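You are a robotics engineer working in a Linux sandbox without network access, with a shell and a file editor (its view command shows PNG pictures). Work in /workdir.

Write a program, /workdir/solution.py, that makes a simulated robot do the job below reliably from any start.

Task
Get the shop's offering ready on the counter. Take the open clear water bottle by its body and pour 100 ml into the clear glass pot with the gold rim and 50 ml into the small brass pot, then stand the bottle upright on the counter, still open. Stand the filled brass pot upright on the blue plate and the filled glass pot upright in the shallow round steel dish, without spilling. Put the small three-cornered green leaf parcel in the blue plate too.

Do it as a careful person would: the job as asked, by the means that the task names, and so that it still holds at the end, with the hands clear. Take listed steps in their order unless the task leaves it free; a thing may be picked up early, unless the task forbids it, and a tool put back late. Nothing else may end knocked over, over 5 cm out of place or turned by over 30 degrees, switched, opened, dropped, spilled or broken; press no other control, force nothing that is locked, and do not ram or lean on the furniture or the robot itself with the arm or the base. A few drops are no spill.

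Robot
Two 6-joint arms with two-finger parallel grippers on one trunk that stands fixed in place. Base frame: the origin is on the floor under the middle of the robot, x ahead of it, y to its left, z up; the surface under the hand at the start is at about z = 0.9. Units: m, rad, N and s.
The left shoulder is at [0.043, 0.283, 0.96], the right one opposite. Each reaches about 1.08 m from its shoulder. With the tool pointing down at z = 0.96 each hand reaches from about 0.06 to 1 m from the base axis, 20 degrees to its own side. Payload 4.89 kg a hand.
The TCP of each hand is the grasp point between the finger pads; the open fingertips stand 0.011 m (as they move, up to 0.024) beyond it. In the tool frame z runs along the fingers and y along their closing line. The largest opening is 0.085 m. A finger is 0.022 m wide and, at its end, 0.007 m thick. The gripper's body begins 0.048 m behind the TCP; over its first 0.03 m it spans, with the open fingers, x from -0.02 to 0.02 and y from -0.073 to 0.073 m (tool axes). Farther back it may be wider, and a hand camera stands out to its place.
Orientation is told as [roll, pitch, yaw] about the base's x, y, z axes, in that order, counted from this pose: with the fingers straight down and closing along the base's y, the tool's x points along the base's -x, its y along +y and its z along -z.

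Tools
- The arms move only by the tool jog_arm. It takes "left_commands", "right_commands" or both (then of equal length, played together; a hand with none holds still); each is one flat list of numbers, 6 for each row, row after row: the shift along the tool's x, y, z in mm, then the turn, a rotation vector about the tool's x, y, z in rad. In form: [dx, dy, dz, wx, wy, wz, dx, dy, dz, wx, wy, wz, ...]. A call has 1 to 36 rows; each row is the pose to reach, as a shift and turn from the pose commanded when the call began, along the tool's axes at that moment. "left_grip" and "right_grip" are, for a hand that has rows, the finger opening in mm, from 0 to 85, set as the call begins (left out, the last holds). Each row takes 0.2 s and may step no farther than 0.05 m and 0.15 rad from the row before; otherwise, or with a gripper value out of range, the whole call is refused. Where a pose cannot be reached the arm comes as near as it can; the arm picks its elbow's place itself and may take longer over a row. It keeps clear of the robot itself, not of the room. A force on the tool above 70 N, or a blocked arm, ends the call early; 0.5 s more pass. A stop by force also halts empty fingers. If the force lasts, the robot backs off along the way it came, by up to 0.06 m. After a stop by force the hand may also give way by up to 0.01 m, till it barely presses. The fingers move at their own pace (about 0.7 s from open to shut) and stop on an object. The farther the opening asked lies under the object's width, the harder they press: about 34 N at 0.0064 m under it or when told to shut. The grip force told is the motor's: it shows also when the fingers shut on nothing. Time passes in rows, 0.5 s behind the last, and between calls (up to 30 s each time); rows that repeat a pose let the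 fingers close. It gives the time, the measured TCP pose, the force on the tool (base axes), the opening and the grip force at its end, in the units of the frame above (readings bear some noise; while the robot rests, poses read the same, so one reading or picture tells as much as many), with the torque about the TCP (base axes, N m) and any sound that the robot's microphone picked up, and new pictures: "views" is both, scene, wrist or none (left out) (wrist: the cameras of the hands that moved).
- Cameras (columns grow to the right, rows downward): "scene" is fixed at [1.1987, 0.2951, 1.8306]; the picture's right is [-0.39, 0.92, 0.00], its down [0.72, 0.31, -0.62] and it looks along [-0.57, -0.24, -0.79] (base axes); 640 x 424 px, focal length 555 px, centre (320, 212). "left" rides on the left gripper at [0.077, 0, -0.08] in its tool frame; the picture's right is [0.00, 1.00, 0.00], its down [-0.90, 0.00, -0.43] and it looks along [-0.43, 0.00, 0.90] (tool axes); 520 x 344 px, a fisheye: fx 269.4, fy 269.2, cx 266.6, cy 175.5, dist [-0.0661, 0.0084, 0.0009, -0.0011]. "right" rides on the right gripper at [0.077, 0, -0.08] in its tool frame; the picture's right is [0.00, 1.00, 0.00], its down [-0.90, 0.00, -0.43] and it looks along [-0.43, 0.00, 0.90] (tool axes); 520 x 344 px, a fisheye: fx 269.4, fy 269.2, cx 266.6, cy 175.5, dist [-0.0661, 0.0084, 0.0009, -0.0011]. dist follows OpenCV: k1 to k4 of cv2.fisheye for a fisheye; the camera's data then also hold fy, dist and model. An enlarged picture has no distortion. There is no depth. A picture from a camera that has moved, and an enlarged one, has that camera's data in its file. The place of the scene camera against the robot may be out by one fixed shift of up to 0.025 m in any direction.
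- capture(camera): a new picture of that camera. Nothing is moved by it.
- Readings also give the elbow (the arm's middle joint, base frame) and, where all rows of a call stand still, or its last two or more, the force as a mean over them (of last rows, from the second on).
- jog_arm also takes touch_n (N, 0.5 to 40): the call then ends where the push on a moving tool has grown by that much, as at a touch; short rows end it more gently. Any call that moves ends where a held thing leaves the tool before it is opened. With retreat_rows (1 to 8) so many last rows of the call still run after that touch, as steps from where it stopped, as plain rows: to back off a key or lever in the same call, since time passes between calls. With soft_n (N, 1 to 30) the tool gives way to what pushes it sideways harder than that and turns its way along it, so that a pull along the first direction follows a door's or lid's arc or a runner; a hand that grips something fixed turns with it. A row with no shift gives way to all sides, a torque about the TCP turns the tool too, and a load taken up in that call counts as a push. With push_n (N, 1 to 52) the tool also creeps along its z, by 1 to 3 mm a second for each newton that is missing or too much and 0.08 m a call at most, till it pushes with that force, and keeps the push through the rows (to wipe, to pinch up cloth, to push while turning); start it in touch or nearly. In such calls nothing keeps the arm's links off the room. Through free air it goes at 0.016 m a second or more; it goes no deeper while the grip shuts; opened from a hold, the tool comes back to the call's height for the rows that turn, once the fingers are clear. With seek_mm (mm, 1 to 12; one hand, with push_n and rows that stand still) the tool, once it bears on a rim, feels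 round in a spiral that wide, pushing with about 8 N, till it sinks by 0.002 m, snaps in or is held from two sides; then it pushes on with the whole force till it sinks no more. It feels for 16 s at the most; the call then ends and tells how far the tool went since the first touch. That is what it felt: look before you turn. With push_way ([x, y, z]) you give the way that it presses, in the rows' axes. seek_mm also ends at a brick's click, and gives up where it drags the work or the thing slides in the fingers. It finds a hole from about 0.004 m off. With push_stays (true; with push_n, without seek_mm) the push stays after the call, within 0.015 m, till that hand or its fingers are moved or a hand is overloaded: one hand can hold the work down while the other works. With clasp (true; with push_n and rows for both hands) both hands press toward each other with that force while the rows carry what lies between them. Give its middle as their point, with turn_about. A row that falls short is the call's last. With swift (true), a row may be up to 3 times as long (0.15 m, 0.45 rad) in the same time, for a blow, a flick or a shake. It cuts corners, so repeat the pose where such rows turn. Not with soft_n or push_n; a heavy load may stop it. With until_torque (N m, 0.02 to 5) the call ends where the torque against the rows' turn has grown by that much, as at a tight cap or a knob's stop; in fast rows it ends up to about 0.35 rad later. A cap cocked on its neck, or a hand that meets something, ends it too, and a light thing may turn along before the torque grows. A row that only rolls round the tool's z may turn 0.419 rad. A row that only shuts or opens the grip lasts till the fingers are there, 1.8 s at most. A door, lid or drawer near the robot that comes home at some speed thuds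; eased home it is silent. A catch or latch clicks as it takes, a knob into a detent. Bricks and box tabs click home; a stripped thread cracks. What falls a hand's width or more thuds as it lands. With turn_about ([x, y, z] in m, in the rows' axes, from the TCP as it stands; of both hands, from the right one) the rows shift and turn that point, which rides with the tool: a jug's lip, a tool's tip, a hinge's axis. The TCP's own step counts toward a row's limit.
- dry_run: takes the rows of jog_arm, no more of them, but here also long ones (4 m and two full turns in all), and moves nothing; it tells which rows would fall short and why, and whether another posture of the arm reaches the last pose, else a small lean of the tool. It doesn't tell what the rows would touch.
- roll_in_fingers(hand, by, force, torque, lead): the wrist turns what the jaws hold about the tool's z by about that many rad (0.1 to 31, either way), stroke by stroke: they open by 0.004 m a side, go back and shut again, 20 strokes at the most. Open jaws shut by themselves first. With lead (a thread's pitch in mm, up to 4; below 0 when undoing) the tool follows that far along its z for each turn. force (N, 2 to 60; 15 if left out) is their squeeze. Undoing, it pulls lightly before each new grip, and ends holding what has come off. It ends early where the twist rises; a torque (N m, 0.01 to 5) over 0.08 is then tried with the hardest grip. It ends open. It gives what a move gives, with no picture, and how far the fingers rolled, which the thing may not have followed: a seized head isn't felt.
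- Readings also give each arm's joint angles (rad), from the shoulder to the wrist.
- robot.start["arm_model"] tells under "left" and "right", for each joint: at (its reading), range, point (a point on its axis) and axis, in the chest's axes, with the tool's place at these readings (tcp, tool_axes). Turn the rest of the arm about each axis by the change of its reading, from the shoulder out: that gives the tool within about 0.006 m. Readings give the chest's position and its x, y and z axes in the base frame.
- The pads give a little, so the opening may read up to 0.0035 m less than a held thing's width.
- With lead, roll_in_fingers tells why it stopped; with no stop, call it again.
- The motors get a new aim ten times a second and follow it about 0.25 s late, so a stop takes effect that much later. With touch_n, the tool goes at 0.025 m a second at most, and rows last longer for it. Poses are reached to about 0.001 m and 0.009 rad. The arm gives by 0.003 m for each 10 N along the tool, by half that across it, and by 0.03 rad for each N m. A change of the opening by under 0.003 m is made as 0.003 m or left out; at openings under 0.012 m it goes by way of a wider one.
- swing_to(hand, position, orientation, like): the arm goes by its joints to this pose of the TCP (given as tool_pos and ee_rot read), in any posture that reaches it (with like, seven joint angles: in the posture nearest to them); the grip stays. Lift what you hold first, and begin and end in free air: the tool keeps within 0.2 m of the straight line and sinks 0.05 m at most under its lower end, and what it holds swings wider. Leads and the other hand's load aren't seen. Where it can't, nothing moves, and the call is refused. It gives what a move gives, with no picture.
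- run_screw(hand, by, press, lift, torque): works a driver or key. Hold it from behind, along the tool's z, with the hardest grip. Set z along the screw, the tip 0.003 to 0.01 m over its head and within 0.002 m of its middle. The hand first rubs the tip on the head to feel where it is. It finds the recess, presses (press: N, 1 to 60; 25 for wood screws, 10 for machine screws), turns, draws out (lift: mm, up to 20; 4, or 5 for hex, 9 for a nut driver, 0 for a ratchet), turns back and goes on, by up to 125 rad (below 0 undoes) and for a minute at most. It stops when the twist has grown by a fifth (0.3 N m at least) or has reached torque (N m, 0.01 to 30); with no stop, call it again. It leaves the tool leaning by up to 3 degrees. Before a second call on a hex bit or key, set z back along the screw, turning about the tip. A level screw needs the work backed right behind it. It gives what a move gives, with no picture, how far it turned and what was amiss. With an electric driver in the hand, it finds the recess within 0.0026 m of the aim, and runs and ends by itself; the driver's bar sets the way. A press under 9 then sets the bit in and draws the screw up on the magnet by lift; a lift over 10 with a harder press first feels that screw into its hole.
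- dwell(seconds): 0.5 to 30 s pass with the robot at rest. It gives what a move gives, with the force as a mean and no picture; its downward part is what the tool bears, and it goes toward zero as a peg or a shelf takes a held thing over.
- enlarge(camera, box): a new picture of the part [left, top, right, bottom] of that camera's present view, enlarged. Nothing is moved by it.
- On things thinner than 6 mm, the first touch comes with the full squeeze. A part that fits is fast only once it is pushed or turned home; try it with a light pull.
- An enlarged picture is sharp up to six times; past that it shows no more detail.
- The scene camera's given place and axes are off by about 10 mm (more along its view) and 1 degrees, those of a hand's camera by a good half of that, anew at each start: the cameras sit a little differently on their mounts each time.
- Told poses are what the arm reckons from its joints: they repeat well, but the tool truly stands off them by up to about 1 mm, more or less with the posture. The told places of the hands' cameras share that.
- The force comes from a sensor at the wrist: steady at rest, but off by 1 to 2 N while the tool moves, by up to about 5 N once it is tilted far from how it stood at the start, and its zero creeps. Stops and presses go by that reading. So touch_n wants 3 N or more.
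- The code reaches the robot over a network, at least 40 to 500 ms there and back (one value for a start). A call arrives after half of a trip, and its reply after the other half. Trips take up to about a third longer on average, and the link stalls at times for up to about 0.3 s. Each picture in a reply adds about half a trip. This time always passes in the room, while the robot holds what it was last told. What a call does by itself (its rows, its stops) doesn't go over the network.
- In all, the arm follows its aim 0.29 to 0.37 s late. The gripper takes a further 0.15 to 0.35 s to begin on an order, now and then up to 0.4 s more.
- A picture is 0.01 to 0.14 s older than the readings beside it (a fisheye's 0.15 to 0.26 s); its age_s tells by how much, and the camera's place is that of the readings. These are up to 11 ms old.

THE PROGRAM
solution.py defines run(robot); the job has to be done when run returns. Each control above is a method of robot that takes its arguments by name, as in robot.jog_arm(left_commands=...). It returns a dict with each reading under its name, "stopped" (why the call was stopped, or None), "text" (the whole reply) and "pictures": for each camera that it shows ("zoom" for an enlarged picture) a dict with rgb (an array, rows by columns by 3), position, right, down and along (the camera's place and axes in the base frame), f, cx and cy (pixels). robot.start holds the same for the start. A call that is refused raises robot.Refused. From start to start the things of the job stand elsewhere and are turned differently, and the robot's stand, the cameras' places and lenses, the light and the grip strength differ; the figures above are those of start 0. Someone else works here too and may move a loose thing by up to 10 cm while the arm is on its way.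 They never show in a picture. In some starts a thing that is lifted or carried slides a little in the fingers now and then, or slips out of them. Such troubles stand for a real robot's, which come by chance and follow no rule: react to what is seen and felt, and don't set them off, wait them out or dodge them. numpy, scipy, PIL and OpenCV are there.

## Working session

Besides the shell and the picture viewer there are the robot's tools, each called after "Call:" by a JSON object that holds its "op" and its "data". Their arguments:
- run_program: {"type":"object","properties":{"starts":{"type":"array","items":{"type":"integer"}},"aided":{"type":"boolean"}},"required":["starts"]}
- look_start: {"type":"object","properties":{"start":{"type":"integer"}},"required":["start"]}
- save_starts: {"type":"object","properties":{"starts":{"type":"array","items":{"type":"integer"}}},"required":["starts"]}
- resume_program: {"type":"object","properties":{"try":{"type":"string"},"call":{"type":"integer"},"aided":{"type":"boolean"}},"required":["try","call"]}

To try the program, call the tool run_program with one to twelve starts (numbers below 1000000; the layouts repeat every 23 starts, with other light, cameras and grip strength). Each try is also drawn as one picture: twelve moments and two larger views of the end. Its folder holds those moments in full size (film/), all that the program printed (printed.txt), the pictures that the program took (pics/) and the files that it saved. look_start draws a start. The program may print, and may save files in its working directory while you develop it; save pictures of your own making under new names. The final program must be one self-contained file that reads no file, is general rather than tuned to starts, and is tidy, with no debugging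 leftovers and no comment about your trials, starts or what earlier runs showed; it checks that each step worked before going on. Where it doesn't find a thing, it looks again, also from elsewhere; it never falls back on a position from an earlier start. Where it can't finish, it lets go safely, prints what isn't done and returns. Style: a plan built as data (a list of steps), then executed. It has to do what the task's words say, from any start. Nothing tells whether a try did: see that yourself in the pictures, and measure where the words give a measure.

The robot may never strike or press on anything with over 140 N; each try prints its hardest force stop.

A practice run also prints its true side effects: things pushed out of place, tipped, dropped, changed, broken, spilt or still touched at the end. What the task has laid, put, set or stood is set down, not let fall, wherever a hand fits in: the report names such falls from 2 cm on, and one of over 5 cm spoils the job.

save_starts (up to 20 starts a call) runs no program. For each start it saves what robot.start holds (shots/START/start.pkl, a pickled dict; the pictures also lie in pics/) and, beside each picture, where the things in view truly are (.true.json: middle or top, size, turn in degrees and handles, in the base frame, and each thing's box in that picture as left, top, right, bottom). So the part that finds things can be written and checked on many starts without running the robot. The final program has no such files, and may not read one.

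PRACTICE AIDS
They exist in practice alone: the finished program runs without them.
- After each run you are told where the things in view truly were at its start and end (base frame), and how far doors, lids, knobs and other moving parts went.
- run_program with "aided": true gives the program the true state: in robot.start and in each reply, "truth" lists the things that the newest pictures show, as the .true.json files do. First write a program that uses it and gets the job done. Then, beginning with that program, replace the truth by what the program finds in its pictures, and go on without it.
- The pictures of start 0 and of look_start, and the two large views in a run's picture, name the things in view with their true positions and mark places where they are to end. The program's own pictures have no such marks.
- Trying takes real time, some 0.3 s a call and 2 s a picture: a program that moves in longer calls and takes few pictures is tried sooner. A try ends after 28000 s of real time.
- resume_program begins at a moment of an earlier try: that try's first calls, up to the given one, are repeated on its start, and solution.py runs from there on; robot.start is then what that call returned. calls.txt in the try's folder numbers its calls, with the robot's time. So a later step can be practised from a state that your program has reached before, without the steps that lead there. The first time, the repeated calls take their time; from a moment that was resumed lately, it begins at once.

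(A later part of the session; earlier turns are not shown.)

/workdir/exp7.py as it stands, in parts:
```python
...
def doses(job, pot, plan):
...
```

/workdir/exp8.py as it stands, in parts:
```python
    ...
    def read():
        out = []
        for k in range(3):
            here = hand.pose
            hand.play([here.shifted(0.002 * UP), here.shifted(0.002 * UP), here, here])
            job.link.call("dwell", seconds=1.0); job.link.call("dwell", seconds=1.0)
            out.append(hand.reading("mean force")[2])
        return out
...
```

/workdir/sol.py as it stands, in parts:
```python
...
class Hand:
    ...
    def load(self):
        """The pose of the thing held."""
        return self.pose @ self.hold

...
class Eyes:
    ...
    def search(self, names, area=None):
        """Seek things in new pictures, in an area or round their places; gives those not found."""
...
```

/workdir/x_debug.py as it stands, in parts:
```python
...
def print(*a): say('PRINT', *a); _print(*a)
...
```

Call:
{"op": "run_program", "data": {"starts": [1093,1094,1095,1096,1097,1098,1099,1100,1101,1102,1103,1104]}}

```text
start 1093: the program ran to its end; ended at 361 s after 331 calls; force stops 0; side effects: none; picture: runs/030_start1093/film.png
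truly, at the start (base frame, m): water bottle middle [0.521, -0.069, 1.041], turned -72.0 degrees; glass pot middle [0.502, -0.246, 0.934], turned -159.0 degrees; brass pot middle [0.467, 0.075, 0.93], turned -71.0 degrees; counter top top [0.773, 0.051, 0.9], turned -90.0 degrees; blue plate middle [0.624, 0.32, 0.913], turned -80.0 degrees; parts dish middle [0.606, -0.511, 0.911], turned -135.0 degrees; leaf parcel middle [0.578, 0.034, 0.91], turned -2.0 degrees; bottle cap middle [0.72, -0.05, 0.908], turned -90.0 degrees
truly, at the end (base frame, m): water bottle middle [0.676, -0.155, 1.041], turned -122.0 degrees; glass pot middle [0.605, -0.51, 0.938], turned 170.0 degrees; brass pot middle [0.625, 0.357, 0.934], turned -26.0 degrees; counter top top [0.773, 0.051, 0.9], turned -90.0 degrees; blue plate middle [0.624, 0.32, 0.913], turned -80.0 degrees; parts dish middle [0.606, -0.511, 0.911], turned -135.0 degrees; leaf parcel middle [0.604, 0.283, 0.915], turned -44.0 degrees
truly, parts that move: small silver reel rotor turns from 0 (shut) to 360 (open) degrees: -0 at the start, -0 to -0 on the way, -0 at the end; bronze reel bail turns from 0 (shut) to 118 (open) degrees: -0 at the start, -0 to -0 on the way, -0 at the end; large silver reel bail turns from 0 (shut) to 118 (open) degrees: -0 at the start, -0 to -0 on the way, -0 at the end; large silver reel rotor turns from 0 (shut) to 360 (open) degrees: 0 at the start, 0 to 0 on the way, 0 at the end; medium silver reel rotor turns from 0 (shut) to 360 (open) degrees: -0 at the start, -0 to -0 on the way, -0 at the end; small silver reel crank turns from 0 (shut) to 360 (open) degrees: -0 at the start, -0 to -0 on the way, -0 at the end; small silver reel bail turns from 0 (shut) to 118 (open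) degrees: -0 at the start, -0 to -0 on the way, -0 at the end; small silver reel grip turns from 0 (shut) to 360 (open) degrees: 0 at the start, 0 to 0 on the way, 0 at the end
Poured 99 ml into the glass pot
Poured 55 ml into the brass pot
The bottle holds 157 ml less than before
Done

start 1094: the program ran to its end; ended at 345 s after 315 calls; force stops 0; side effects: none; picture: runs/030_start1094/film.png
truly, at the start (base frame, m): water bottle middle [0.569, -0.066, 1.041], turned 10.0 degrees; glass pot middle [0.527, -0.198, 0.934], turned -20.0 degrees; brass pot middle [0.505, 0.201, 0.93], turned 7.0 degrees; counter top top [0.773, 0.051, 0.9], turned -90.0 degrees; blue plate middle [0.598, 0.418, 0.913], turned 100.0 degrees; parts dish middle [0.529, -0.375, 0.911], turned 70.0 degrees; leaf parcel middle [0.663, 0.051, 0.91], turned -166.0 degrees
truly, at the end (base frame, m): water bottle middle [0.653, -0.132, 1.041], turned 86.0 degrees; glass pot middle [0.529, -0.376, 0.938], turned -51.0 degrees; brass pot middle [0.58, 0.447, 0.934], turned 36.0 degrees; counter top top [0.773, 0.051, 0.9], turned -90.0 degrees; blue plate middle [0.598, 0.418, 0.913], turned 100.0 degrees; parts dish middle [0.529, -0.375, 0.911], turned 70.0 degrees; leaf parcel middle [0.599, 0.391, 0.916], turned -100.0 degrees
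truly, parts that move: small silver reel rotor turns from 0 (shut) to 360 (open) degrees: -0 at the start, -0 to -0 on the way, -0 at the end; small silver reel bail turns from 0 (shut) to 118 (open) degrees: -0 at the start, -0 to -0 on the way, -0 at the end; bronze reel bail turns from 0 (shut) to 118 (open) degrees: -0 at the start, -0 to -0 on the way, -0 at the end; large silver reel bail turns from 0 (shut) to 118 (open) degrees: -0 at the start, -0 to -0 on the way, -0 at the end; large silver reel rotor turns from 0 (shut) to 360 (open) degrees: 0 at the start, 0 to 0 on the way, 0 at the end; medium silver reel rotor turns from 0 (shut) to 360 (open) degrees: -0 at the start, -0 to -0 on the way, -0 at the end; medium silver reel bail turns from 0 (shut) to 118 (open) degrees: -0 at the start, -0 to -0 on the way, -0 at the end; small silver reel crank turns from 0 (shut) to 360 (open) degrees: -0 at the start, -0 to -0 on the way, -0 at the end
Poured 103 ml into the glass pot
Poured 49 ml into the brass pot
The bottle holds 152 ml less than before
Done

start 1095: the program ran to its end; ended at 413 s after 330 calls; force stops 0; side effects: none; picture: runs/030_start1095/film.png
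truly, at the start (base frame, m): water bottle middle [0.621, -0.094, 1.041], turned 78.0 degrees; glass pot middle [0.75, -0.307, 0.934], turned 8.0 degrees; brass pot middle [0.68, 0.075, 0.93], turned -27.0 degrees; counter top top [0.823, 0.05, 0.9], turned -90.0 degrees; blue plate middle [0.632, 0.391, 0.913], turned 25.0 degrees; parts dish middle [0.645, -0.503, 0.911], turned 175.0 degrees; leaf parcel middle [0.532, 0.147, 0.91], turned -9.0 degrees; bottle cap middle [0.77, -0.05, 0.908], turned -90.0 degrees
truly, at the end (base frame, m): water bottle middle [0.628, -0.131, 1.041], turned 125.0 degrees; glass pot middle [0.645, -0.505, 0.938], turned -21.0 degrees; brass pot middle [0.631, 0.425, 0.934], turned 2.0 degrees; counter top top [0.823, 0.05, 0.9], turned -90.0 degrees; blue plate middle [0.632, 0.391, 0.913], turned 25.0 degrees; parts dish middle [0.645, -0.503, 0.911], turned 175.0 degrees; leaf parcel middle [0.615, 0.352, 0.916], turned -40.0 degrees
truly, parts that move: large silver reel bail turns from 0 (shut) to 118 (open) degrees: -0 at the start, -0 to -0 on the way, -0 at the end; large silver reel rotor turns from 0 (shut) to 360 (open) degrees: 0 at the start, 0 to 0 on the way, 0 at the end; medium silver reel rotor turns from 0 (shut) to 360 (open) degrees: -0 at the start, -0 to -0 on the way, -0 at the end; small silver reel rotor turns from 0 (shut) to 360 (open) degrees: -0 at the start, -0 to -0 on the way, -0 at the end; medium silver reel crank turns from 0 (shut) to 360 (open) degrees: -0 at the start, -0 to -0 on the way, -0 at the end; small silver reel crank turns from 0 (shut) to 360 (open) degrees: -0 at the start, -0 to -0 on the way, -0 at the end; small silver reel grip turns from 0 (shut) to 360 (open) degrees: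 0 at the start, 0 to 0 on the way, 0 at the end; small silver reel bail turns from 0 (shut) to 118 (open) degrees: -0 at the start, -0 to -0 on the way, -0 at the end
Poured 103 ml into the glass pot
Poured 53 ml into the brass pot
The bottle holds 158 ml less than before
Done

start 1096: the program ran to its end; ended at 566 s after 379 calls; force stops 0; side effects: none; picture: runs/030_start1096/film.png
truly, at the start (base frame, m): water bottle middle [0.543, -0.081, 1.041], turned -126.0 degrees; glass pot middle [0.566, -0.234, 0.934], turned -127.0 degrees; brass pot middle [0.538, 0.045, 0.93], turned 117.0 degrees; counter top top [0.773, 0.001, 0.9], turned -90.0 degrees; blue plate middle [0.552, 0.528, 0.913], turned 46.0 degrees; parts dish middle [0.478, -0.506, 0.911], turned -2.0 degrees; leaf parcel middle [0.576, 0.258, 0.91], turned 144.0 degrees; bottle cap middle [0.72, -0.1, 0.908], turned -90.0 degrees
truly, at the end (base frame, m): water bottle middle [0.677, -0.037, 1.041], turned -137.0 degrees; glass pot middle [0.478, -0.507, 0.938], turned -157.0 degrees; brass pot middle [0.552, 0.564, 0.934], turned 118.0 degrees; counter top top [0.773, 0.001, 0.9], turned -90.0 degrees; blue plate middle [0.552, 0.528, 0.913], turned 46.0 degrees; parts dish middle [0.478, -0.506, 0.911], turned -2.0 degrees; leaf parcel middle [0.554, 0.501, 0.916], turned -118.0 degrees
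truly, parts that move: bronze reel bail turns from 0 (shut) to 118 (open) degrees: -0 at the start, -0 to -0 on the way, -0 at the end; bronze reel rotor turns from 0 (shut) to 360 (open) degrees: -0 at the start, -0 to -0 on the way, -0 at the end; small silver reel bail turns from 0 (shut) to 118 (open) degrees: -0 at the start, -0 to -0 on the way, -0 at the end; large silver reel bail turns from 0 (shut) to 118 (open) degrees: -0 at the start, -0 to -0 on the way, -0 at the end; medium silver reel rotor turns from 0 (shut) to 360 (open) degrees: -0 at the start, -0 to -0 on the way, -0 at the end; large silver reel rotor turns from 0 (shut) to 360 (open) degrees: 0 at the start, 0 to 0 on the way, 0 at the end; medium silver reel bail turns from 0 (shut) to 118 (open) degrees: -0 at the start, -0 to -0 on the way, -0 at the end; small silver reel rotor turns from 0 (shut) to 360 (open) degrees: -0 at the start, -0 to -0 on the way, -0 at the end
Poured 105 ml into the glass pot
Poured 54 ml into the brass pot
The bottle holds 161 ml less than before
Done

start 1097: the program ran to its end; ended at 412 s after 361 calls; force stops 0; side effects: none; picture: runs/030_start1097/film.png
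truly, at the start (base frame, m): water bottle middle [0.507, 0.034, 1.041], turned 157.0 degrees; glass pot middle [0.574, -0.212, 0.934], turned 167.0 degrees; brass pot middle [0.708, 0.154, 0.93], turned -168.0 degrees; counter top top [0.773, 0.101, 0.9], turned -90.0 degrees; blue plate middle [0.575, 0.592, 0.913], turned -92.0 degrees; parts dish middle [0.526, -0.438, 0.911], turned 60.0 degrees; leaf parcel middle [0.582, 0.179, 0.91], turned -152.0 degrees; bottle cap middle [0.72, 0.0, 0.908], turned -90.0 degrees
truly, at the end (base frame, m): water bottle middle [0.532, -0.012, 1.041], turned -163.0 degrees; glass pot middle [0.526, -0.44, 0.938], turned 154.0 degrees; brass pot middle [0.576, 0.627, 0.934], turned -153.0 degrees; counter top top [0.773, 0.101, 0.9], turned -90.0 degrees; blue plate middle [0.575, 0.592, 0.913], turned -92.0 degrees; parts dish middle [0.526, -0.438, 0.911], turned 61.0 degrees; leaf parcel middle [0.576, 0.561, 0.917], turned -117.0 degrees
truly, parts that move: small silver reel rotor turns from 0 (shut) to 360 (open) degrees: -0 at the start, -0 to -0 on the way, -0 at the end; small silver reel bail turns from 0 (shut) to 118 (open) degrees: -0 at the start, -0 to -0 on the way, -0 at the end; large silver reel bail turns from 0 (shut) to 118 (open) degrees: -0 at the start, -0 to -0 on the way, -0 at the end; large silver reel rotor turns from 0 (shut) to 360 (open) degrees: 0 at the start, 0 to 0 on the way, 0 at the end; bronze reel bail turns from 0 (shut) to 118 (open) degrees: -0 at the start, -0 to -0 on the way, -0 at the end; small silver reel crank turns from 0 (shut) to 360 (open) degrees: -0 at the start, -0 to -0 on the way, -0 at the end; medium silver reel rotor turns from 0 (shut) to 360 (open)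 degrees: -0 at the start, -0 to -0 on the way, -0 at the end; medium silver reel bail turns from 0 (shut) to 118 (open) degrees: -0 at the start, -0 to -0 on the way, -0 at the end
Poured 99 ml into the glass pot
Poured 54 ml into the brass pot
The bottle holds 149 ml less than before
put the parcel in the plate: the parcel has slipped out of the fingers
Done

start 1098: the program ran to its end; ended at 487 s after 322 calls; force stops 0; side effects: none; picture: runs/030_start1098/film.png
truly, at the start (base frame, m): water bottle middle [0.637, -0.034, 1.041], turned -131.0 degrees; glass pot middle [0.606, -0.235, 0.934], turned 148.0 degrees; brass pot middle [0.656, 0.204, 0.93], turned 61.0 degrees; counter top top [0.873, 0.05, 0.9], turned -90.0 degrees; blue plate middle [0.626, 0.433, 0.913], turned -173.0 degrees; parts dish middle [0.681, -0.438, 0.911], turned -125.0 degrees; leaf parcel middle [0.78, 0.202, 0.91], turned -179.0 degrees
truly, at the end (base frame, m): water bottle middle [0.604, -0.011, 1.041], turned -101.0 degrees; glass pot middle [0.681, -0.439, 0.938], turned 132.0 degrees; brass pot middle [0.608, 0.463, 0.934], turned 77.0 degrees; counter top top [0.873, 0.05, 0.9], turned -90.0 degrees; blue plate middle [0.626, 0.433, 0.913], turned -173.0 degrees; parts dish middle [0.681, -0.438, 0.911], turned -125.0 degrees; leaf parcel middle [0.624, 0.404, 0.917], turned -103.0 degrees
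truly, parts that move: large silver reel bail turns from 0 (shut) to 118 (open) degrees: -0 at the start, -0 to -0 on the way, -0 at the end; large silver reel rotor turns from 0 (shut) to 360 (open) degrees: 0 at the start, 0 to 0 on the way, 0 at the end; small silver reel rotor turns from 0 (shut) to 360 (open) degrees: -0 at the start, -0 to -0 on the way, -0 at the end; small silver reel bail turns from 0 (shut) to 118 (open) degrees: -0 at the start, -0 to -0 on the way, -0 at the end; small silver reel anti-reverse switch turns from -22 (shut) to 22 (open) degrees: -22 at the start, -22 to -22 on the way, -22 at the end; small silver reel crank turns from 0 (shut) to 360 (open) degrees: -0 at the start, -0 to -0 on the way, -0 at the end; bronze reel rotor turns from 0 (shut) to 360 (open) degrees: -0 at the start, -0 to -0 on the way, -0 at the end; bronze reel bail turns from 0 (shut) to 118 (open) degrees: -0 at the start, -0 to -0 on the way, -0 at the end
Poured 101 ml into the glass pot
Poured 53 ml into the brass pot
The bottle holds 153 ml less than before
Done

start 1099: the program ran to its end; ended at 360 s after 327 calls; force stops 0; side effects: none; picture: runs/030_start1099/film.png
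truly, at the start (base frame, m): water bottle middle [0.612, -0.145, 1.041], turned -27.0 degrees; glass pot middle [0.475, -0.238, 0.934], turned 12.0 degrees; brass pot middle [0.508, -0.012, 0.93], turned -83.0 degrees; counter top top [0.773, 0.0, 0.9], turned -90.0 degrees; blue plate middle [0.518, 0.531, 0.913], turned -35.0 degrees; parts dish middle [0.583, -0.366, 0.911], turned -94.0 degrees; leaf parcel middle [0.672, 0.072, 0.91], turned 152.0 degrees
truly, at the end (base frame, m): water bottle middle [0.676, -0.156, 1.041], turned -1.0 degrees; glass pot middle [0.582, -0.367, 0.938], turned -18.0 degrees; brass pot middle [0.5, 0.563, 0.934], turned -24.0 degrees; counter top top [0.773, 0.0, 0.9], turned -90.0 degrees; blue plate middle [0.518, 0.531, 0.913], turned -35.0 degrees; parts dish middle [0.583, -0.366, 0.911], turned -94.0 degrees; leaf parcel middle [0.515, 0.501, 0.916], turned -102.0 degrees
truly, parts that move: bronze reel bail turns from 0 (shut) to 118 (open) degrees: -0 at the start, -0 to -0 on the way, -0 at the end; bronze reel rotor turns from 0 (shut) to 360 (open) degrees: -0 at the start, -0 to -0 on the way, -0 at the end; small silver reel bail turns from 0 (shut) to 118 (open) degrees: -0 at the start, -0 to -0 on the way, -0 at the end; large silver reel bail turns from 0 (shut) to 118 (open) degrees: -0 at the start, -0 to -0 on the way, -0 at the end; large silver reel rotor turns from 0 (shut) to 360 (open) degrees: 0 at the start, 0 to 0 on the way, 0 at the end; medium silver reel rotor turns from 0 (shut) to 360 (open) degrees: -0 at the start, -0 to -0 on the way, -0 at the end; small silver reel rotor turns from 0 (shut) to 360 (open) degrees: -0 at the start, -0 to -0 on the way, -0 at the end; small silver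 reel crank turns from 0 (shut) to 360 (open) degrees: -0 at the start, -0 to -0 on the way, -0 at the end
Poured 104 ml into the glass pot
Poured 54 ml into the brass pot
The bottle holds 155 ml less than before
Done

start 1100: the program ran to its end; ended at 376 s after 323 calls; force stops 0; side effects: none; picture: runs/030_start1100/film.png
truly, at the start (base frame, m): water bottle middle [0.693, 0.137, 1.041], turned 56.0 degrees; glass pot middle [0.732, -0.128, 0.934], turned -64.0 degrees; brass pot middle [0.778, 0.245, 0.93], turned 35.0 degrees; counter top top [0.823, 0.1, 0.9], turned -90.0 degrees; blue plate middle [0.609, 0.552, 0.913], turned 18.0 degrees; parts dish middle [0.527, -0.186, 0.911], turned -105.0 degrees; leaf parcel middle [0.551, 0.057, 0.91], turned -112.0 degrees
truly, at the end (base frame, m): water bottle middle [0.746, 0.086, 1.041], turned 37.0 degrees; glass pot middle [0.526, -0.186, 0.938], turned -94.0 degrees; brass pot middle [0.607, 0.588, 0.934], turned 50.0 degrees; counter top top [0.823, 0.1, 0.9], turned -90.0 degrees; blue plate middle [0.609, 0.552, 0.913], turned 18.0 degrees; parts dish middle [0.527, -0.186, 0.911], turned -105.0 degrees; leaf parcel middle [0.591, 0.516, 0.914], turned -43.0 degrees
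truly, parts that move: medium silver reel rotor turns from 0 (shut) to 360 (open) degrees: -0 at the start, -0 to -0 on the way, -0 at the end; medium silver reel crank turns from 0 (shut) to 360 (open) degrees: -0 at the start, -0 to -0 on the way, -0 at the end; large silver reel bail turns from 0 (shut) to 118 (open) degrees: -0 at the start, -0 to -0 on the way, -0 at the end; medium silver reel bail turns from 0 (shut) to 118 (open) degrees: -0 at the start, -0 to -0 on the way, -0 at the end; medium silver reel anti-reverse switch turns from -22 (shut) to 22 (open) degrees: -22 at the start, -22 to -22 on the way, -22 at the end; large silver reel rotor turns from 0 (shut) to 360 (open) degrees: 0 at the start, 0 to 0 on the way, 0 at the end; small silver reel rotor turns from 0 (shut) to 360 (open) degrees: -0 at the start, -0 to -0 on the way, -0 at the end; small silver reel bail turns from 0 (shut) to 118 (open) degrees: -0 at the start, -0 to -0 on the way, -0 at the end
Poured 98 ml into the glass pot
Poured 53 ml into the brass pot
The bottle holds 149 ml less than before
Done

start 1101: the program ran to its end; ended at 362 s after 319 calls; force stops 0; side effects: none; picture: runs/030_start1101/film.png
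truly, at the start (base frame, m): water bottle middle [0.525, 0.074, 1.041], turned -77.0 degrees; glass pot middle [0.615, -0.153, 0.934], turned 129.0 degrees; brass pot middle [0.711, 0.109, 0.93], turned 173.0 degrees; counter top top [0.773, 0.1, 0.9], turned -90.0 degrees; blue plate middle [0.56, 0.479, 0.913], turned -80.0 degrees; parts dish middle [0.546, -0.322, 0.911], turned -162.0 degrees; leaf parcel middle [0.585, 0.236, 0.91], turned -128.0 degrees
truly, at the end (base frame, m): water bottle middle [0.535, 0.011, 1.041], turned -109.0 degrees; glass pot middle [0.546, -0.323, 0.938], turned 117.0 degrees; brass pot middle [0.559, 0.515, 0.934], turned -171.0 degrees; counter top top [0.773, 0.1, 0.9], turned -90.0 degrees; blue plate middle [0.56, 0.479, 0.913], turned -80.0 degrees; parts dish middle [0.546, -0.322, 0.911], turned -162.0 degrees; leaf parcel middle [0.564, 0.463, 0.914], turned -126.0 degrees
truly, parts that move: small silver reel rotor turns from 0 (shut) to 360 (open) degrees: -0 at the start, -0 to -0 on the way, -0 at the end; small silver reel bail turns from 0 (shut) to 118 (open) degrees: -0 at the start, -0 to -0 on the way, -0 at the end; large silver reel bail turns from 0 (shut) to 118 (open) degrees: -0 at the start, -0 to -0 on the way, -0 at the end; medium silver reel rotor turns from 0 (shut) to 360 (open) degrees: -0 at the start, -0 to -0 on the way, -0 at the end; large silver reel rotor turns from 0 (shut) to 360 (open) degrees: 0 at the start, 0 to 0 on the way, 0 at the end; medium silver reel bail turns from 0 (shut) to 118 (open) degrees: -0 at the start, -0 to -0 on the way, -0 at the end; medium silver reel anti-reverse switch turns from -22 (shut) to 22 (open) degrees: -22 at the start, -22 to -22 on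 the way, -22 at the end; medium silver reel crank turns from 0 (shut) to 360 (open) degrees: -0 at the start, -0 to -0 on the way, -0 at the end
Poured 101 ml into the glass pot
Poured 49 ml into the brass pot
The bottle holds 147 ml less than before
Done

start 1102: the program ran to its end; ended at 469 s after 336 calls; force stops 0; side effects: none; picture: runs/030_start1102/film.png
truly, at the start (base frame, m): water bottle middle [0.473, -0.132, 1.041], turned -66.0 degrees; glass pot middle [0.645, -0.174, 0.934], turned 128.0 degrees; brass pot middle [0.514, 0.014, 0.93], turned 99.0 degrees; counter top top [0.773, 0.051, 0.9], turned -90.0 degrees; blue plate middle [0.554, 0.427, 0.913], turned -138.0 degrees; parts dish middle [0.497, -0.446, 0.911], turned -3.0 degrees; leaf parcel middle [0.497, 0.174, 0.91], turned -50.0 degrees; bottle cap middle [0.72, -0.05, 0.908], turned -90.0 degrees
truly, at the end (base frame, m): water bottle middle [0.685, 0.046, 1.041], turned -27.0 degrees; glass pot middle [0.497, -0.446, 0.938], turned 100.0 degrees; brass pot middle [0.554, 0.463, 0.934], turned 144.0 degrees; counter top top [0.773, 0.051, 0.9], turned -90.0 degrees; blue plate middle [0.554, 0.427, 0.913], turned -138.0 degrees; parts dish middle [0.497, -0.446, 0.911], turned -3.0 degrees; leaf parcel middle [0.536, 0.387, 0.916], turned -43.0 degrees
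truly, parts that move: small silver reel rotor turns from 0 (shut) to 360 (open) degrees: -0 at the start, -0 to -0 on the way, -0 at the end; small silver reel bail turns from 0 (shut) to 118 (open) degrees: -0 at the start, -0 to -0 on the way, -0 at the end; bronze reel bail turns from 0 (shut) to 118 (open) degrees: -0 at the start, -0 to -0 on the way, -0 at the end; large silver reel bail turns from 0 (shut) to 118 (open) degrees: -0 at the start, -0 to -0 on the way, -0 at the end; medium silver reel bail turns from 0 (shut) to 118 (open) degrees: -0 at the start, -0 to -0 on the way, -0 at the end; medium silver reel rotor turns from 0 (shut) to 360 (open) degrees: -0 at the start, -0 to -0 on the way, -0 at the end; large silver reel rotor turns from 0 (shut) to 360 (open) degrees: 0 at the start, 0 to 0 on the way, 0 at the end; small silver reel crank turns from 0 (shut) to 360 (open) degrees: -0 at the start, -0 to -0 on the way, -0 at the end
Poured 100 ml into the glass pot
Poured 51 ml into the brass pot
The bottle holds 155 ml less than before
Done

start 1103: the program ran to its end; ended at 419 s after 335 calls; force stops 0; side effects: none; picture: runs/030_start1103/film.png
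truly, at the start (base frame, m): water bottle middle [0.655, -0.033, 1.041], turned 92.0 degrees; glass pot middle [0.74, -0.212, 0.934], turned 137.0 degrees; brass pot middle [0.688, 0.115, 0.93], turned 74.0 degrees; counter top top [0.823, 0.1, 0.9], turned -90.0 degrees; blue plate middle [0.582, 0.431, 0.913], turned 14.0 degrees; parts dish middle [0.664, -0.401, 0.911], turned 28.0 degrees; leaf parcel middle [0.554, 0.184, 0.91], turned -89.0 degrees
truly, at the end (base frame, m): water bottle middle [0.628, -0.06, 1.041], turned 111.0 degrees; glass pot middle [0.663, -0.4, 0.938], turned 123.0 degrees; brass pot middle [0.583, 0.469, 0.934], turned 103.0 degrees; counter top top [0.823, 0.1, 0.9], turned -90.0 degrees; blue plate middle [0.582, 0.431, 0.913], turned 14.0 degrees; parts dish middle [0.664, -0.401, 0.911], turned 28.0 degrees; leaf parcel middle [0.566, 0.392, 0.914], turned -45.0 degrees
truly, parts that move: large silver reel bail turns from 0 (shut) to 118 (open) degrees: -0 at the start, -0 to -0 on the way, -0 at the end; large silver reel rotor turns from 0 (shut) to 360 (open) degrees: 0 at the start, 0 to 0 on the way, 0 at the end; medium silver reel rotor turns from 0 (shut) to 360 (open) degrees: -0 at the start, -0 to -0 on the way, -0 at the end; small silver reel rotor turns from 0 (shut) to 360 (open) degrees: -0 at the start, -0 to -0 on the way, -0 at the end; medium silver reel crank turns from 0 (shut) to 360 (open) degrees: -0 at the start, -0 to -0 on the way, -0 at the end; small silver reel crank turns from 0 (shut) to 360 (open) degrees: -0 at the start, -0 to -0 on the way, -0 at the end; small silver reel grip turns from 0 (shut) to 360 (open) degrees: 0 at the start, 0 to 0 on the way, 0 at the end; bronze reel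 rotor turns from 0 (shut) to 360 (open) degrees: -0 at the start, -0 to -0 on the way, -0 at the end
Poured 103 ml into the glass pot
Poured 54 ml into the brass pot
The bottle holds 155 ml less than before
Done

start 1104: the program ran to its end; ended at 526 s after 330 calls; force stops 0; side effects: none; picture: runs/030_start1104/film.png
truly, at the start (base frame, m): water bottle middle [0.647, 0.05, 1.041], turned -74.0 degrees; glass pot middle [0.683, -0.223, 0.934], turned 20.0 degrees; brass pot middle [0.74, 0.186, 0.93], turned 148.0 degrees; counter top top [0.823, 0.051, 0.9], turned -90.0 degrees; blue plate middle [0.714, 0.422, 0.913], turned -95.0 degrees; parts dish middle [0.668, -0.387, 0.911], turned -117.0 degrees; leaf parcel middle [0.533, 0.242, 0.91], turned 128.0 degrees
truly, at the end (base frame, m): water bottle middle [0.656, -0.01, 1.041], turned -72.0 degrees; glass pot middle [0.668, -0.389, 0.938], turned 4.0 degrees; brass pot middle [0.732, 0.451, 0.934], turned 162.0 degrees; counter top top [0.823, 0.051, 0.9], turned -90.0 degrees; blue plate middle [0.714, 0.422, 0.913], turned -95.0 degrees; parts dish middle [0.668, -0.387, 0.911], turned -117.0 degrees; leaf parcel middle [0.701, 0.394, 0.917], turned -147.0 degrees
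truly, parts that move: large silver reel bail turns from 0 (shut) to 118 (open) degrees: -0 at the start, -0 to -0 on the way, -0 at the end; large silver reel rotor turns from 0 (shut) to 360 (open) degrees: 0 at the start, 0 to 0 on the way, 0 at the end; medium silver reel rotor turns from 0 (shut) to 360 (open) degrees: -0 at the start, -0 to -0 on the way, -0 at the end; small silver reel rotor turns from 0 (shut) to 360 (open) degrees: -0 at the start, -0 to -0 on the way, -0 at the end; small silver reel bail turns from 0 (shut) to 118 (open) degrees: -0 at the start, -0 to -0 on the way, -0 at the end; small silver reel crank turns from 0 (shut) to 360 (open) degrees: -0 at the start, -0 to -0 on the way, -0 at the end; bronze reel bail turns from 0 (shut) to 118 (open) degrees: -0 at the start, -0 to -0 on the way, -0 at the end; medium silver reel crank turns from 0 (shut) to 360 (open) degrees: -0 at the start, -0 to -0 on the way, -0 at the end
Poured 98 ml into the glass pot
Poured 55 ml into the brass pot
The bottle holds 153 ml less than before
Done
```

```bash
cd /workdir; python3 - <<'E'
import glob,re,numpy as np
for run in ['025','026','027','028','029','030']:
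    rows=[]
    for f in sorted(glob.glob(f'runs/{run}_start*/printed.txt')):
        t=open(f).read()
        g=re.search(r'Poured (\d+) ml into the glass',t);b=re.search(r'Poured (\d+) ml into the brass',t);l=re.search(r'holds (\d+) ml less',t)
        if g and b and l: rows.append([int(g[1]),int(b[1]),int(l[1])])
    rows=np.array(rows)
    if len(rows): print(run,len(rows),rows.mean(0).round(1),rows.std(0).round(1),'\n',rows.T)
E
```

```text
025 8 [100.2  49.9 153.9] [1.3 2.  9.5] 
 [[100  99 101  99  99 101 100 103]
 [ 50  48  49  48  53  48  50  53]
 [147 142 157 148 151 152 175 159]]
026 4 [101.2  50.2 150.5] [2.9 1.9 4.3] 
 [[106 101 100  98]
 [ 53  51  49  48]
 [156 152 150 144]]
027 12 [100.1  50.9 151.1] [1.8 2.  4.3] 
 [[101  99 103  99  98 100 100  99 101  99  98 104]
 [ 53  51  48  53  48  53  54  52  50  50  49  50]
 [156 149 155 153 145 154 153 149 156 148 142 153]]
028 12 [101.   51.2 151.3] [2.3 3.4 3.9] 
 [[ 98 102 101 100 101  99  98 105 103  99 105 101]
 [ 53  48  50  50  61  48  51  51  48  51  53  51]
 [157 146 151 146 146 153 152 154 148 153 158 152]]
029 12 [100.8  49.4 150.9] [1.5 1.3 2.3] 
 [[101 102 101 102 100  98 102 100  99 103 102  99]
 [ 49  51  48  51  49  48  50  48  48  52  49  50]
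 [155 153 152 152 147 149 151 149 148 152 153 150]]
030 12 [101.2  52.8 153.7] [2.3 2.  3.9] 
 [[ 99 103 103 105  99 101 104  98 101 100 103  98]
 [ 55  49  53  54  54  53  54  53  49  51  54  55]
 [157 152 158 161 149 153 155 149 147 155 155 153]]
```

View /workdir/runs/030_start1096/film.png

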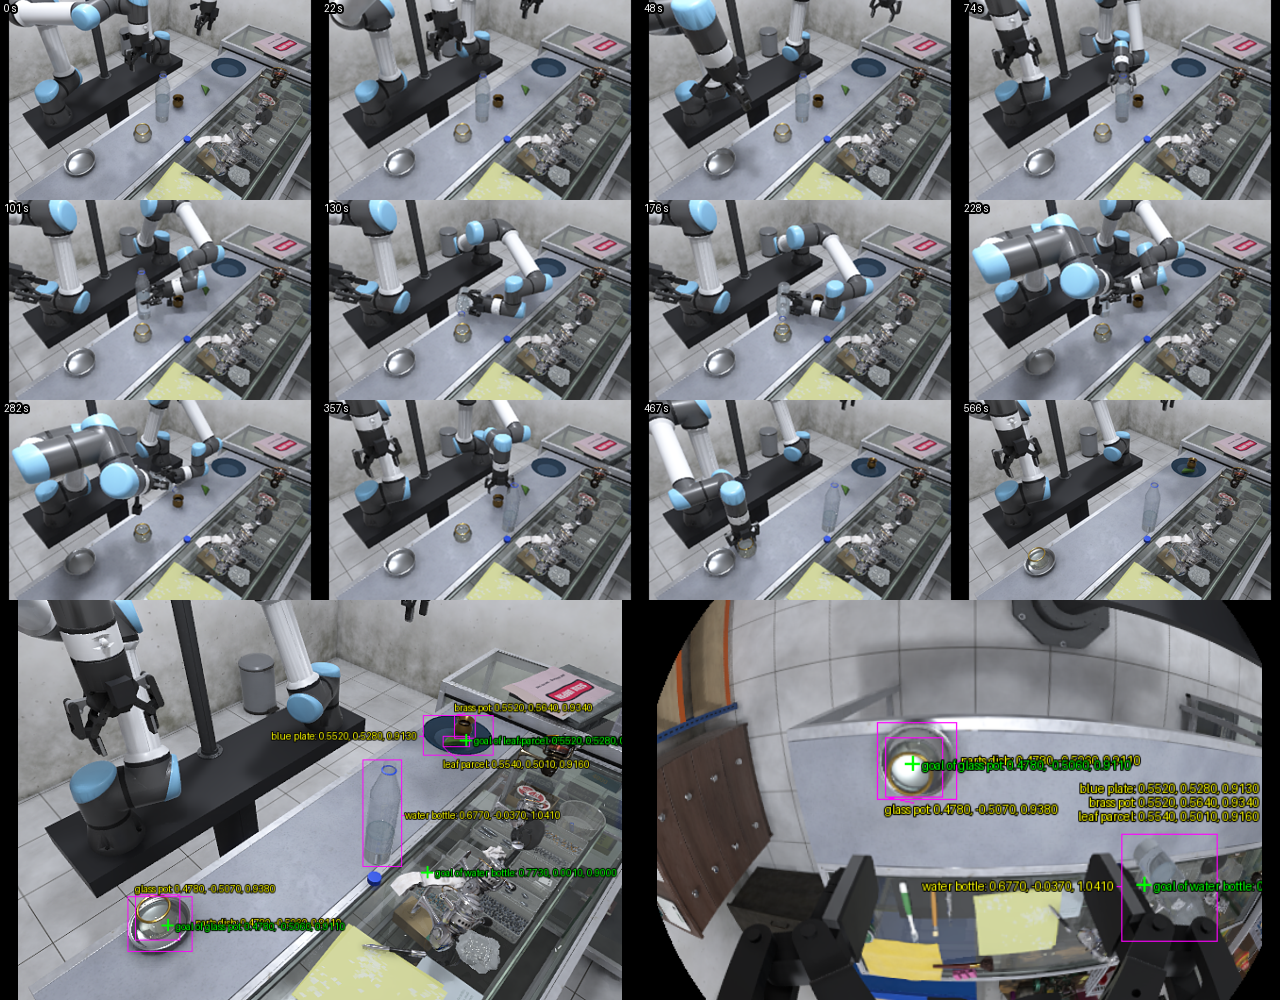

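```bash
cd /workdir; cat t37.py; grep -h "BOOK\|DOSE\|VOLUME" runs/029_start1083/log.txt | cut -c1-200; sed -n 1,200p x_debug.py | grep -n "BOOK\|DOSE\|VOLUME" 
```

```text
# dose by dose: what the meter reckoned against what the level told
import glob,re,sys,numpy as np
rows=[]
for f in sorted(f for a in sys.argv[1:] for f in glob.glob(f'runs/{a}*/log.txt')):
    vol=None; pend=None
    for l in open(f):
        w=l.split()
        if len(w)<2: continue
        if w[1]=='begin': start=float(w[-1])
        if w[1]=='DOSE': pend=(float(w[3].split('+-')[0])-start,float(w[3].split('+-')[1]),start)
        if w[1]=='VOLUME':
            v=None if w[2]=='None' else float(w[2])
            if pend and v and vol: rows.append((*pend,vol-v))
            pend=None; vol=v
R=np.array(rows)
for lo,hi in ((0,5),(5,12),(12,30),(30,60),(60,200)):
    m=(R[:,0]>=lo)&(R[:,0]<hi); e=R[m,3]-R[m,0]
    if m.any(): print(f'{lo}-{hi}: n {m.sum()} reckoned {R[m,0].mean():.1f} sigma {R[m,1].mean():.1f} error {e.mean():.1f}+-{e.std():.1f}',np.sort(e).round().astype(int).tolist())
  34.0 VOLUME (484.3, 0.04)
  88.4 VOLUME (482.2, -0.18)
  97.6   BOOK glass pot +72.0 poured 72.0 volume 410.2 surplus 0.0
  97.6   DOSE 72.0 rows 28 as if 482.2
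 114.2 VOLUME (415.4, -0.06)
 114.2   BOOK glass pot -5.2 poured 66.8 volume 415.4 surplus 0.0
 123.7   BOOK glass pot +23.8 poured 90.6 volume 391.6 surplus -3.1
 123.7   DOSE 23.8 rows 10 as if 412.3
 136.7 VOLUME (393.2, -0.07)
 136.7   BOOK glass pot -1.6 poured 89.0 volume 393.2 surplus -3.1
 146.4   BOOK glass pot +9.7 poured 98.7 volume 383.6 surplus -4.1
 146.4   DOSE 9.7 rows 5 as if 389.1
 158.4 VOLUME (381.5, -0.0)
 158.4   BOOK glass pot +2.1 poured 100.7 volume 381.5 surplus -4.1
 178.9 VOLUME (382.1, -0.49)
 188.5   BOOK brass pot +33.0 poured 33.0 volume 349.1 surplus -1.7
 188.5   DOSE 33.0 rows 13 as if 380.4
 202.2 VOLUME (349.1, -0.05)
 202.2   BOOK brass pot +0.1 poured 33.1 volume 349.1 surplus -1.7
 211.8   BOOK brass pot +13.6 poured 46.7 volume 335.4 surplus -1.7
 211.8   DOSE 13.6 rows 6 as if 347.4
 224.0 VOLUME (334.0, -0.01)
 224.0   BOOK brass pot +1.5 poured 48.2 volume 334.0 surplus -1.7
 248.9 VOLUME (332.6, 0.18)
57:wrap(Eyes, 'water', lambda s, r, *a: (say('VOLUME', r and (round(r.volume, 1), round(float(np.degrees(r.swing)), 2))), LOG.append(('volume', r and r.volume))))
58:wrap(Job, 'book', lambda s, r, pot, amount: say(f'  BOOK {pot} {amount:+.1f} poured {s.poured[pot]:.1f} volume {s.volume:.1f} surplus {s.surplus:.1f}'))
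61:    r = _tilts(volume, dose); say('  DOSE', round(dose, 1), 'rows', len(r) - 7, 'as if', round(volume, 1)); LOG.append(('dose', volume, dose, r)); return r
```

```bash
cd /workdir; head -c 1500 runs/030_start1093/calls.txt; echo; wc runs/030_start1093/calls.txt; ls runs/030_start1093; ls runs/030_start1093/pics | head -5; ls runs/030_start1093/pics | wc -l
```

```text
1 1.5 s jog_arm
2 3.4 s jog_arm
3 3.5 s dry_run
4 5.8 s jog_arm
5 5.9 s dry_run
6 7.8 s jog_arm
7 7.8 s capture
8 8.0 s capture
9 8.1 s capture
10 8.6 s enlarge
11 8.9 s enlarge
12 9.6 s enlarge
13 9.8 s enlarge
14 10.4 s enlarge
15 10.7 s enlarge
16 11.7 s enlarge
17 11.8 s enlarge
18 12.7 s enlarge
19 13.3 s enlarge
20 14.5 s enlarge
21 15.3 s enlarge
22 15.7 s enlarge
23 16.0 s capture
24 16.4 s enlarge
25 16.6 s enlarge
26 17.0 s enlarge
27 17.2 s enlarge
28 17.5 s enlarge
29 18.1 s enlarge
30 18.6 s enlarge
31 18.9 s dry_run
32 23.4 s jog_arm
33 23.5 s dry_run
34 28.1 s jog_arm
35 28.2 s enlarge
36 28.5 s enlarge
37 28.7 s enlarge
38 29.0 s enlarge
39 29.2 s enlarge
40 29.5 s enlarge
41 29.7 s enlarge
42 29.9 s enlarge
43 30.1 s enlarge
44 30.3 s enlarge
45 30.6 s enlarge
46 31.2 s enlarge
47 32.0 s enlarge
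48 32.3 s enlarge
49 32.8 s enlarge
50 33.3 s enlarge
51 33.6 s enlarge
52 33.8 s enlarge
53 34.1 s enlarge
54 34.3 s enlarge
55 34.5 s enlarge
56 35.1 s enlarge
57 35.6 s enlarge
58 37.0 s dry_run
59 41.5 s jog_arm
60 43.0 s jog_arm
61 43.1 s dry_run
62 47.8 s jog_arm
63 47.9 s enlarge
64 48.1 s enlarge
65 49.9 s jog_arm
66 52.0 s jog_arm
67 53.5 s jog_arm
68 53.6 s enlarge
69 53.9 s enlarge
70 54.1 s enlarge
71 54.4 s enlarge
72 54.7 s enlarge
73 55.1 s enlarge
74 56.0 s dry_run
75 62.2 s jog_arm
76 62.3 s enlarge
77 62.5 s enlarge
78 62.7 s dry_run
79 62.8 s dry_run
80 62.9 s dry_run
81 62.9 s dry_run
82 70.6 s jog_arm
83 70.7 s dry_run
84 70.8 s enlarge
85 71.0 s 
 331 1324 6395 runs/030_start1093/calls.txt
calls.txt
film
film.png
pics
printed.txt
solution.py
000_left.json
000_left.png
000_right.json
000_right.png
000_scene.json
384
```

```bash
cd /workdir; cat > t69.py <<'E'
# planned dose against what the level told, and the error left at the end
import glob,re,sys,numpy as np
rows=[]
for f in sorted(f for a in sys.argv[1:] for f in glob.glob(f'runs/{a}*/log.txt')):
    pend=None;k=0;last=None
    for l in open(f):
        w=l.split()
        if len(w)<2: continue
        if w[1]=='BOOK':
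            pot=w[2];amt=float(w[4]);poured=float(w[6]);sur=float(w[-1])
            if pot!=last:k=0
            last=pot
            if pend is None: pend=(amt,poured,sur)
            else:
                rows.append((pot=='brass',k,pend[0],amt,poured,pend[2],int(f.split('start')[1][:4])));pend=None;k+=1
R=np.array(rows,float)
for b in (0,1):
  for lo,hi in ((0,4),(4,7),(7,12),(12,18),(18,30),(30,60),(60,200)):
    m=(R[:,2]>=lo)&(R[:,2]<hi)&(R[:,0]==b); e=R[m,3]
    if m.any(): print(['glass','brass'][b],f'{lo}-{hi}: n {m.sum()} dose {R[m,2].mean():.1f} error {e.mean():.1f}+-{e.std():.1f}',np.sort(e).round().astype(int).tolist())
np.save('/tmp/doses.npy',R)
E
python3 t69.py 025 026 027 028 029
```

```text
glass 0-4: n 3 dose 2.9 error 0.9+-1.1 [0, 0, 2]
glass 4-7: n 11 dose 5.3 error 2.8+-1.8 [0, 1, 1, 2, 2, 2, 3, 4, 5, 5, 6]
glass 7-12: n 29 dose 9.3 error 1.0+-1.9 [-6, -2, 0, 0, 0, 0, 0, 0, 1, 1, 1, 1, 1, 1, 1, 1, 2, 2, 2, 2, 2, 2, 2, 2, 3, 3, 4, 4, 4]
glass 12-18: n 13 dose 14.2 error -0.3+-1.7 [-3, -2, -2, -2, -2, -1, 0, 0, 1, 2, 2, 2, 2]
glass 18-30: n 43 dose 23.4 error -1.5+-3.2 [-11, -6, -6, -6, -6, -6, -5, -5, -5, -4, -4, -4, -4, -3, -3, -2, -2, -2, -2, -2, -1, -1, -1, -1, -1, 0, 0, 0, 0, 0, 0, 1, 1, 1, 1, 2, 2, 2, 2, 2, 3, 5, 5]
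glass 60-200: n 48 dose 72.0 error -3.1+-6.1 [-15, -13, -13, -11, -11, -10, -10, -9, -9, -8, -8, -8, -7, -7, -6, -6, -6, -6, -5, -5, -5, -5, -5, -5, -4, -4, -3, -3, -3, -2, -2, -1, 0, 0, 1, 1, 1, 2, 2, 2, 3, 4, 4, 5, 6, 8, 10, 14]
brass 0-4: n 8 dose 3.4 error 2.7+-0.9 [1, 2, 3, 3, 3, 3, 3, 4]
brass 4-7: n 10 dose 5.0 error 1.4+-1.0 [0, 0, 1, 1, 1, 1, 1, 3, 3, 3]
brass 7-12: n 10 dose 9.1 error 2.1+-3.2 [-1, 0, 0, 1, 1, 1, 2, 3, 3, 11]
brass 12-18: n 43 dose 14.4 error 0.2+-2.8 [-11, -5, -5, -3, -3, -2, -2, -2, -2, -1, -1, -1, -1, 0, 0, 0, 0, 0, 0, 0, 0, 1, 1, 1, 1, 1, 1, 1, 2, 2, 2, 2, 2, 2, 2, 2, 2, 3, 3, 3, 3, 4, 5]
brass 18-30: n 3 dose 19.4 error -5.4+-3.6 [-10, -4, -2]
brass 30-60: n 48 dose 33.0 error -1.3+-3.0 [-9, -9, -8, -6, -4, -4, -4, -4, -4, -3, -3, -3, -3, -3, -3, -3, -3, -2, -2, -2, -2, -1, -1, -1, -1, -1, -1, -1, 0, 0, 0, 0, 0, 0, 0, 0, 1, 1, 1, 1, 1, 2, 2, 2, 3, 3, 5, 5]
```

```bash
cd /workdir; cat > t70.py <<'E'
import numpy as np
R=np.load('/tmp/doses.npy');rng=np.random.default_rng(0)
def err(d):
    w=np.exp(-0.5*(np.log(R[:,2]/max(d,3))/0.2)**2); return R[rng.choice(len(R),p=w/w.sum()),3]
def sim(short,M,D,goal):
    out=[];ns=[]
    for _ in range(4000):
        p=0;n=0
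        while goal-p>short and n<7:
            d=np.interp(goal-p,M,D);p+=d+err(d);n+=1
        out.append(p-goal);ns.append(n)
    o=np.array(out);return f'{goal}: {o.mean():+.1f}+-{o.std():.1f} >4: {np.mean(o>4):.3f} >5: {np.mean(o>5):.3f} doses {np.mean(ns):.2f}'
for s,M,D in [(2.5,(0,7,28,50,100),(0,7,21,33,72)),(3.5,(0,7,28,50,100),(0,7,21,33,72)),(3.0,(0,7,28,50,100),(0,5,21,33,72)),(3.5,(0,7,28,50,100),(0,5,21,33,72)),
  (3.0,(0,7,19,28,50,100),(0,5,17.5,21,33,72)),(3.5,(0,7,19,28,50,100),(0,5,17.5,21,33,72)),(3.5,(0,7,19,28,50,100),(0,5,17,21,33,72)),(3.5,(0,7,17,28,50,100),(0,5,15,21,35,74)),(3.0,(0,7,17,28,50,100),(0,5,15,21,35,74))]:
    print(s,M,D,'\n   ',sim(s,M,D,100),'|',sim(s,M,D,50))
E
python3 t70.py
```

```text
2.5 (0, 7, 28, 50, 100) (0, 7, 21, 33, 72) 
    100: +0.8+-2.1 >4: 0.044 >5: 0.022 doses 3.10 | 50: +0.8+-2.3 >4: 0.051 >5: 0.025 doses 2.63
3.5 (0, 7, 28, 50, 100) (0, 7, 21, 33, 72) 
    100: +0.4+-2.2 >4: 0.039 >5: 0.021 doses 3.02 | 50: -0.2+-2.3 >4: 0.036 >5: 0.017 doses 2.45
3.0 (0, 7, 28, 50, 100) (0, 5, 21, 33, 72) 
    100: -0.3+-2.0 >4: 0.022 >5: 0.017 doses 3.16 | 50: -0.2+-1.9 >4: 0.011 >5: 0.004 doses 2.71
3.5 (0, 7, 28, 50, 100) (0, 5, 21, 33, 72) 
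    100: -0.5+-2.0 >4: 0.019 >5: 0.012 doses 3.09 | 50: -0.7+-2.0 >4: 0.012 >5: 0.004 doses 2.58
3.0 (0, 7, 19, 28, 50, 100) (0, 5, 17.5, 21, 33, 72) 
    100: -0.0+-1.7 >4: 0.014 >5: 0.007 doses 3.01 | 50: -0.1+-1.7 >4: 0.006 >5: 0.003 doses 2.34
3.5 (0, 7, 19, 28, 50, 100) (0, 5, 17.5, 21, 33, 72) 
    100: -0.1+-1.8 >4: 0.018 >5: 0.009 doses 2.98 | 50: -0.2+-1.7 >4: 0.006 >5: 0.001 doses 2.30
3.5 (0, 7, 19, 28, 50, 100) (0, 5, 17, 21, 33, 72) 
    100: -0.2+-1.8 >4: 0.021 >5: 0.011 doses 2.99 | 50: -0.4+-1.7 >4: 0.004 >5: 0.002 doses 2.33
3.5 (0, 7, 17, 28, 50, 100) (0, 5, 15, 21, 35, 74) 
    100: -0.1+-2.0 >4: 0.028 >5: 0.015 doses 2.93 | 50: -0.4+-1.6 >4: 0.006 >5: 0.003 doses 2.29
3.0 (0, 7, 17, 28, 50, 100) (0, 5, 15, 21, 35, 74) 
    100: -0.1+-1.8 >4: 0.022 >5: 0.011 doses 2.96 | 50: -0.3+-1.6 >4: 0.005 >5: 0.002 doses 2.31
```

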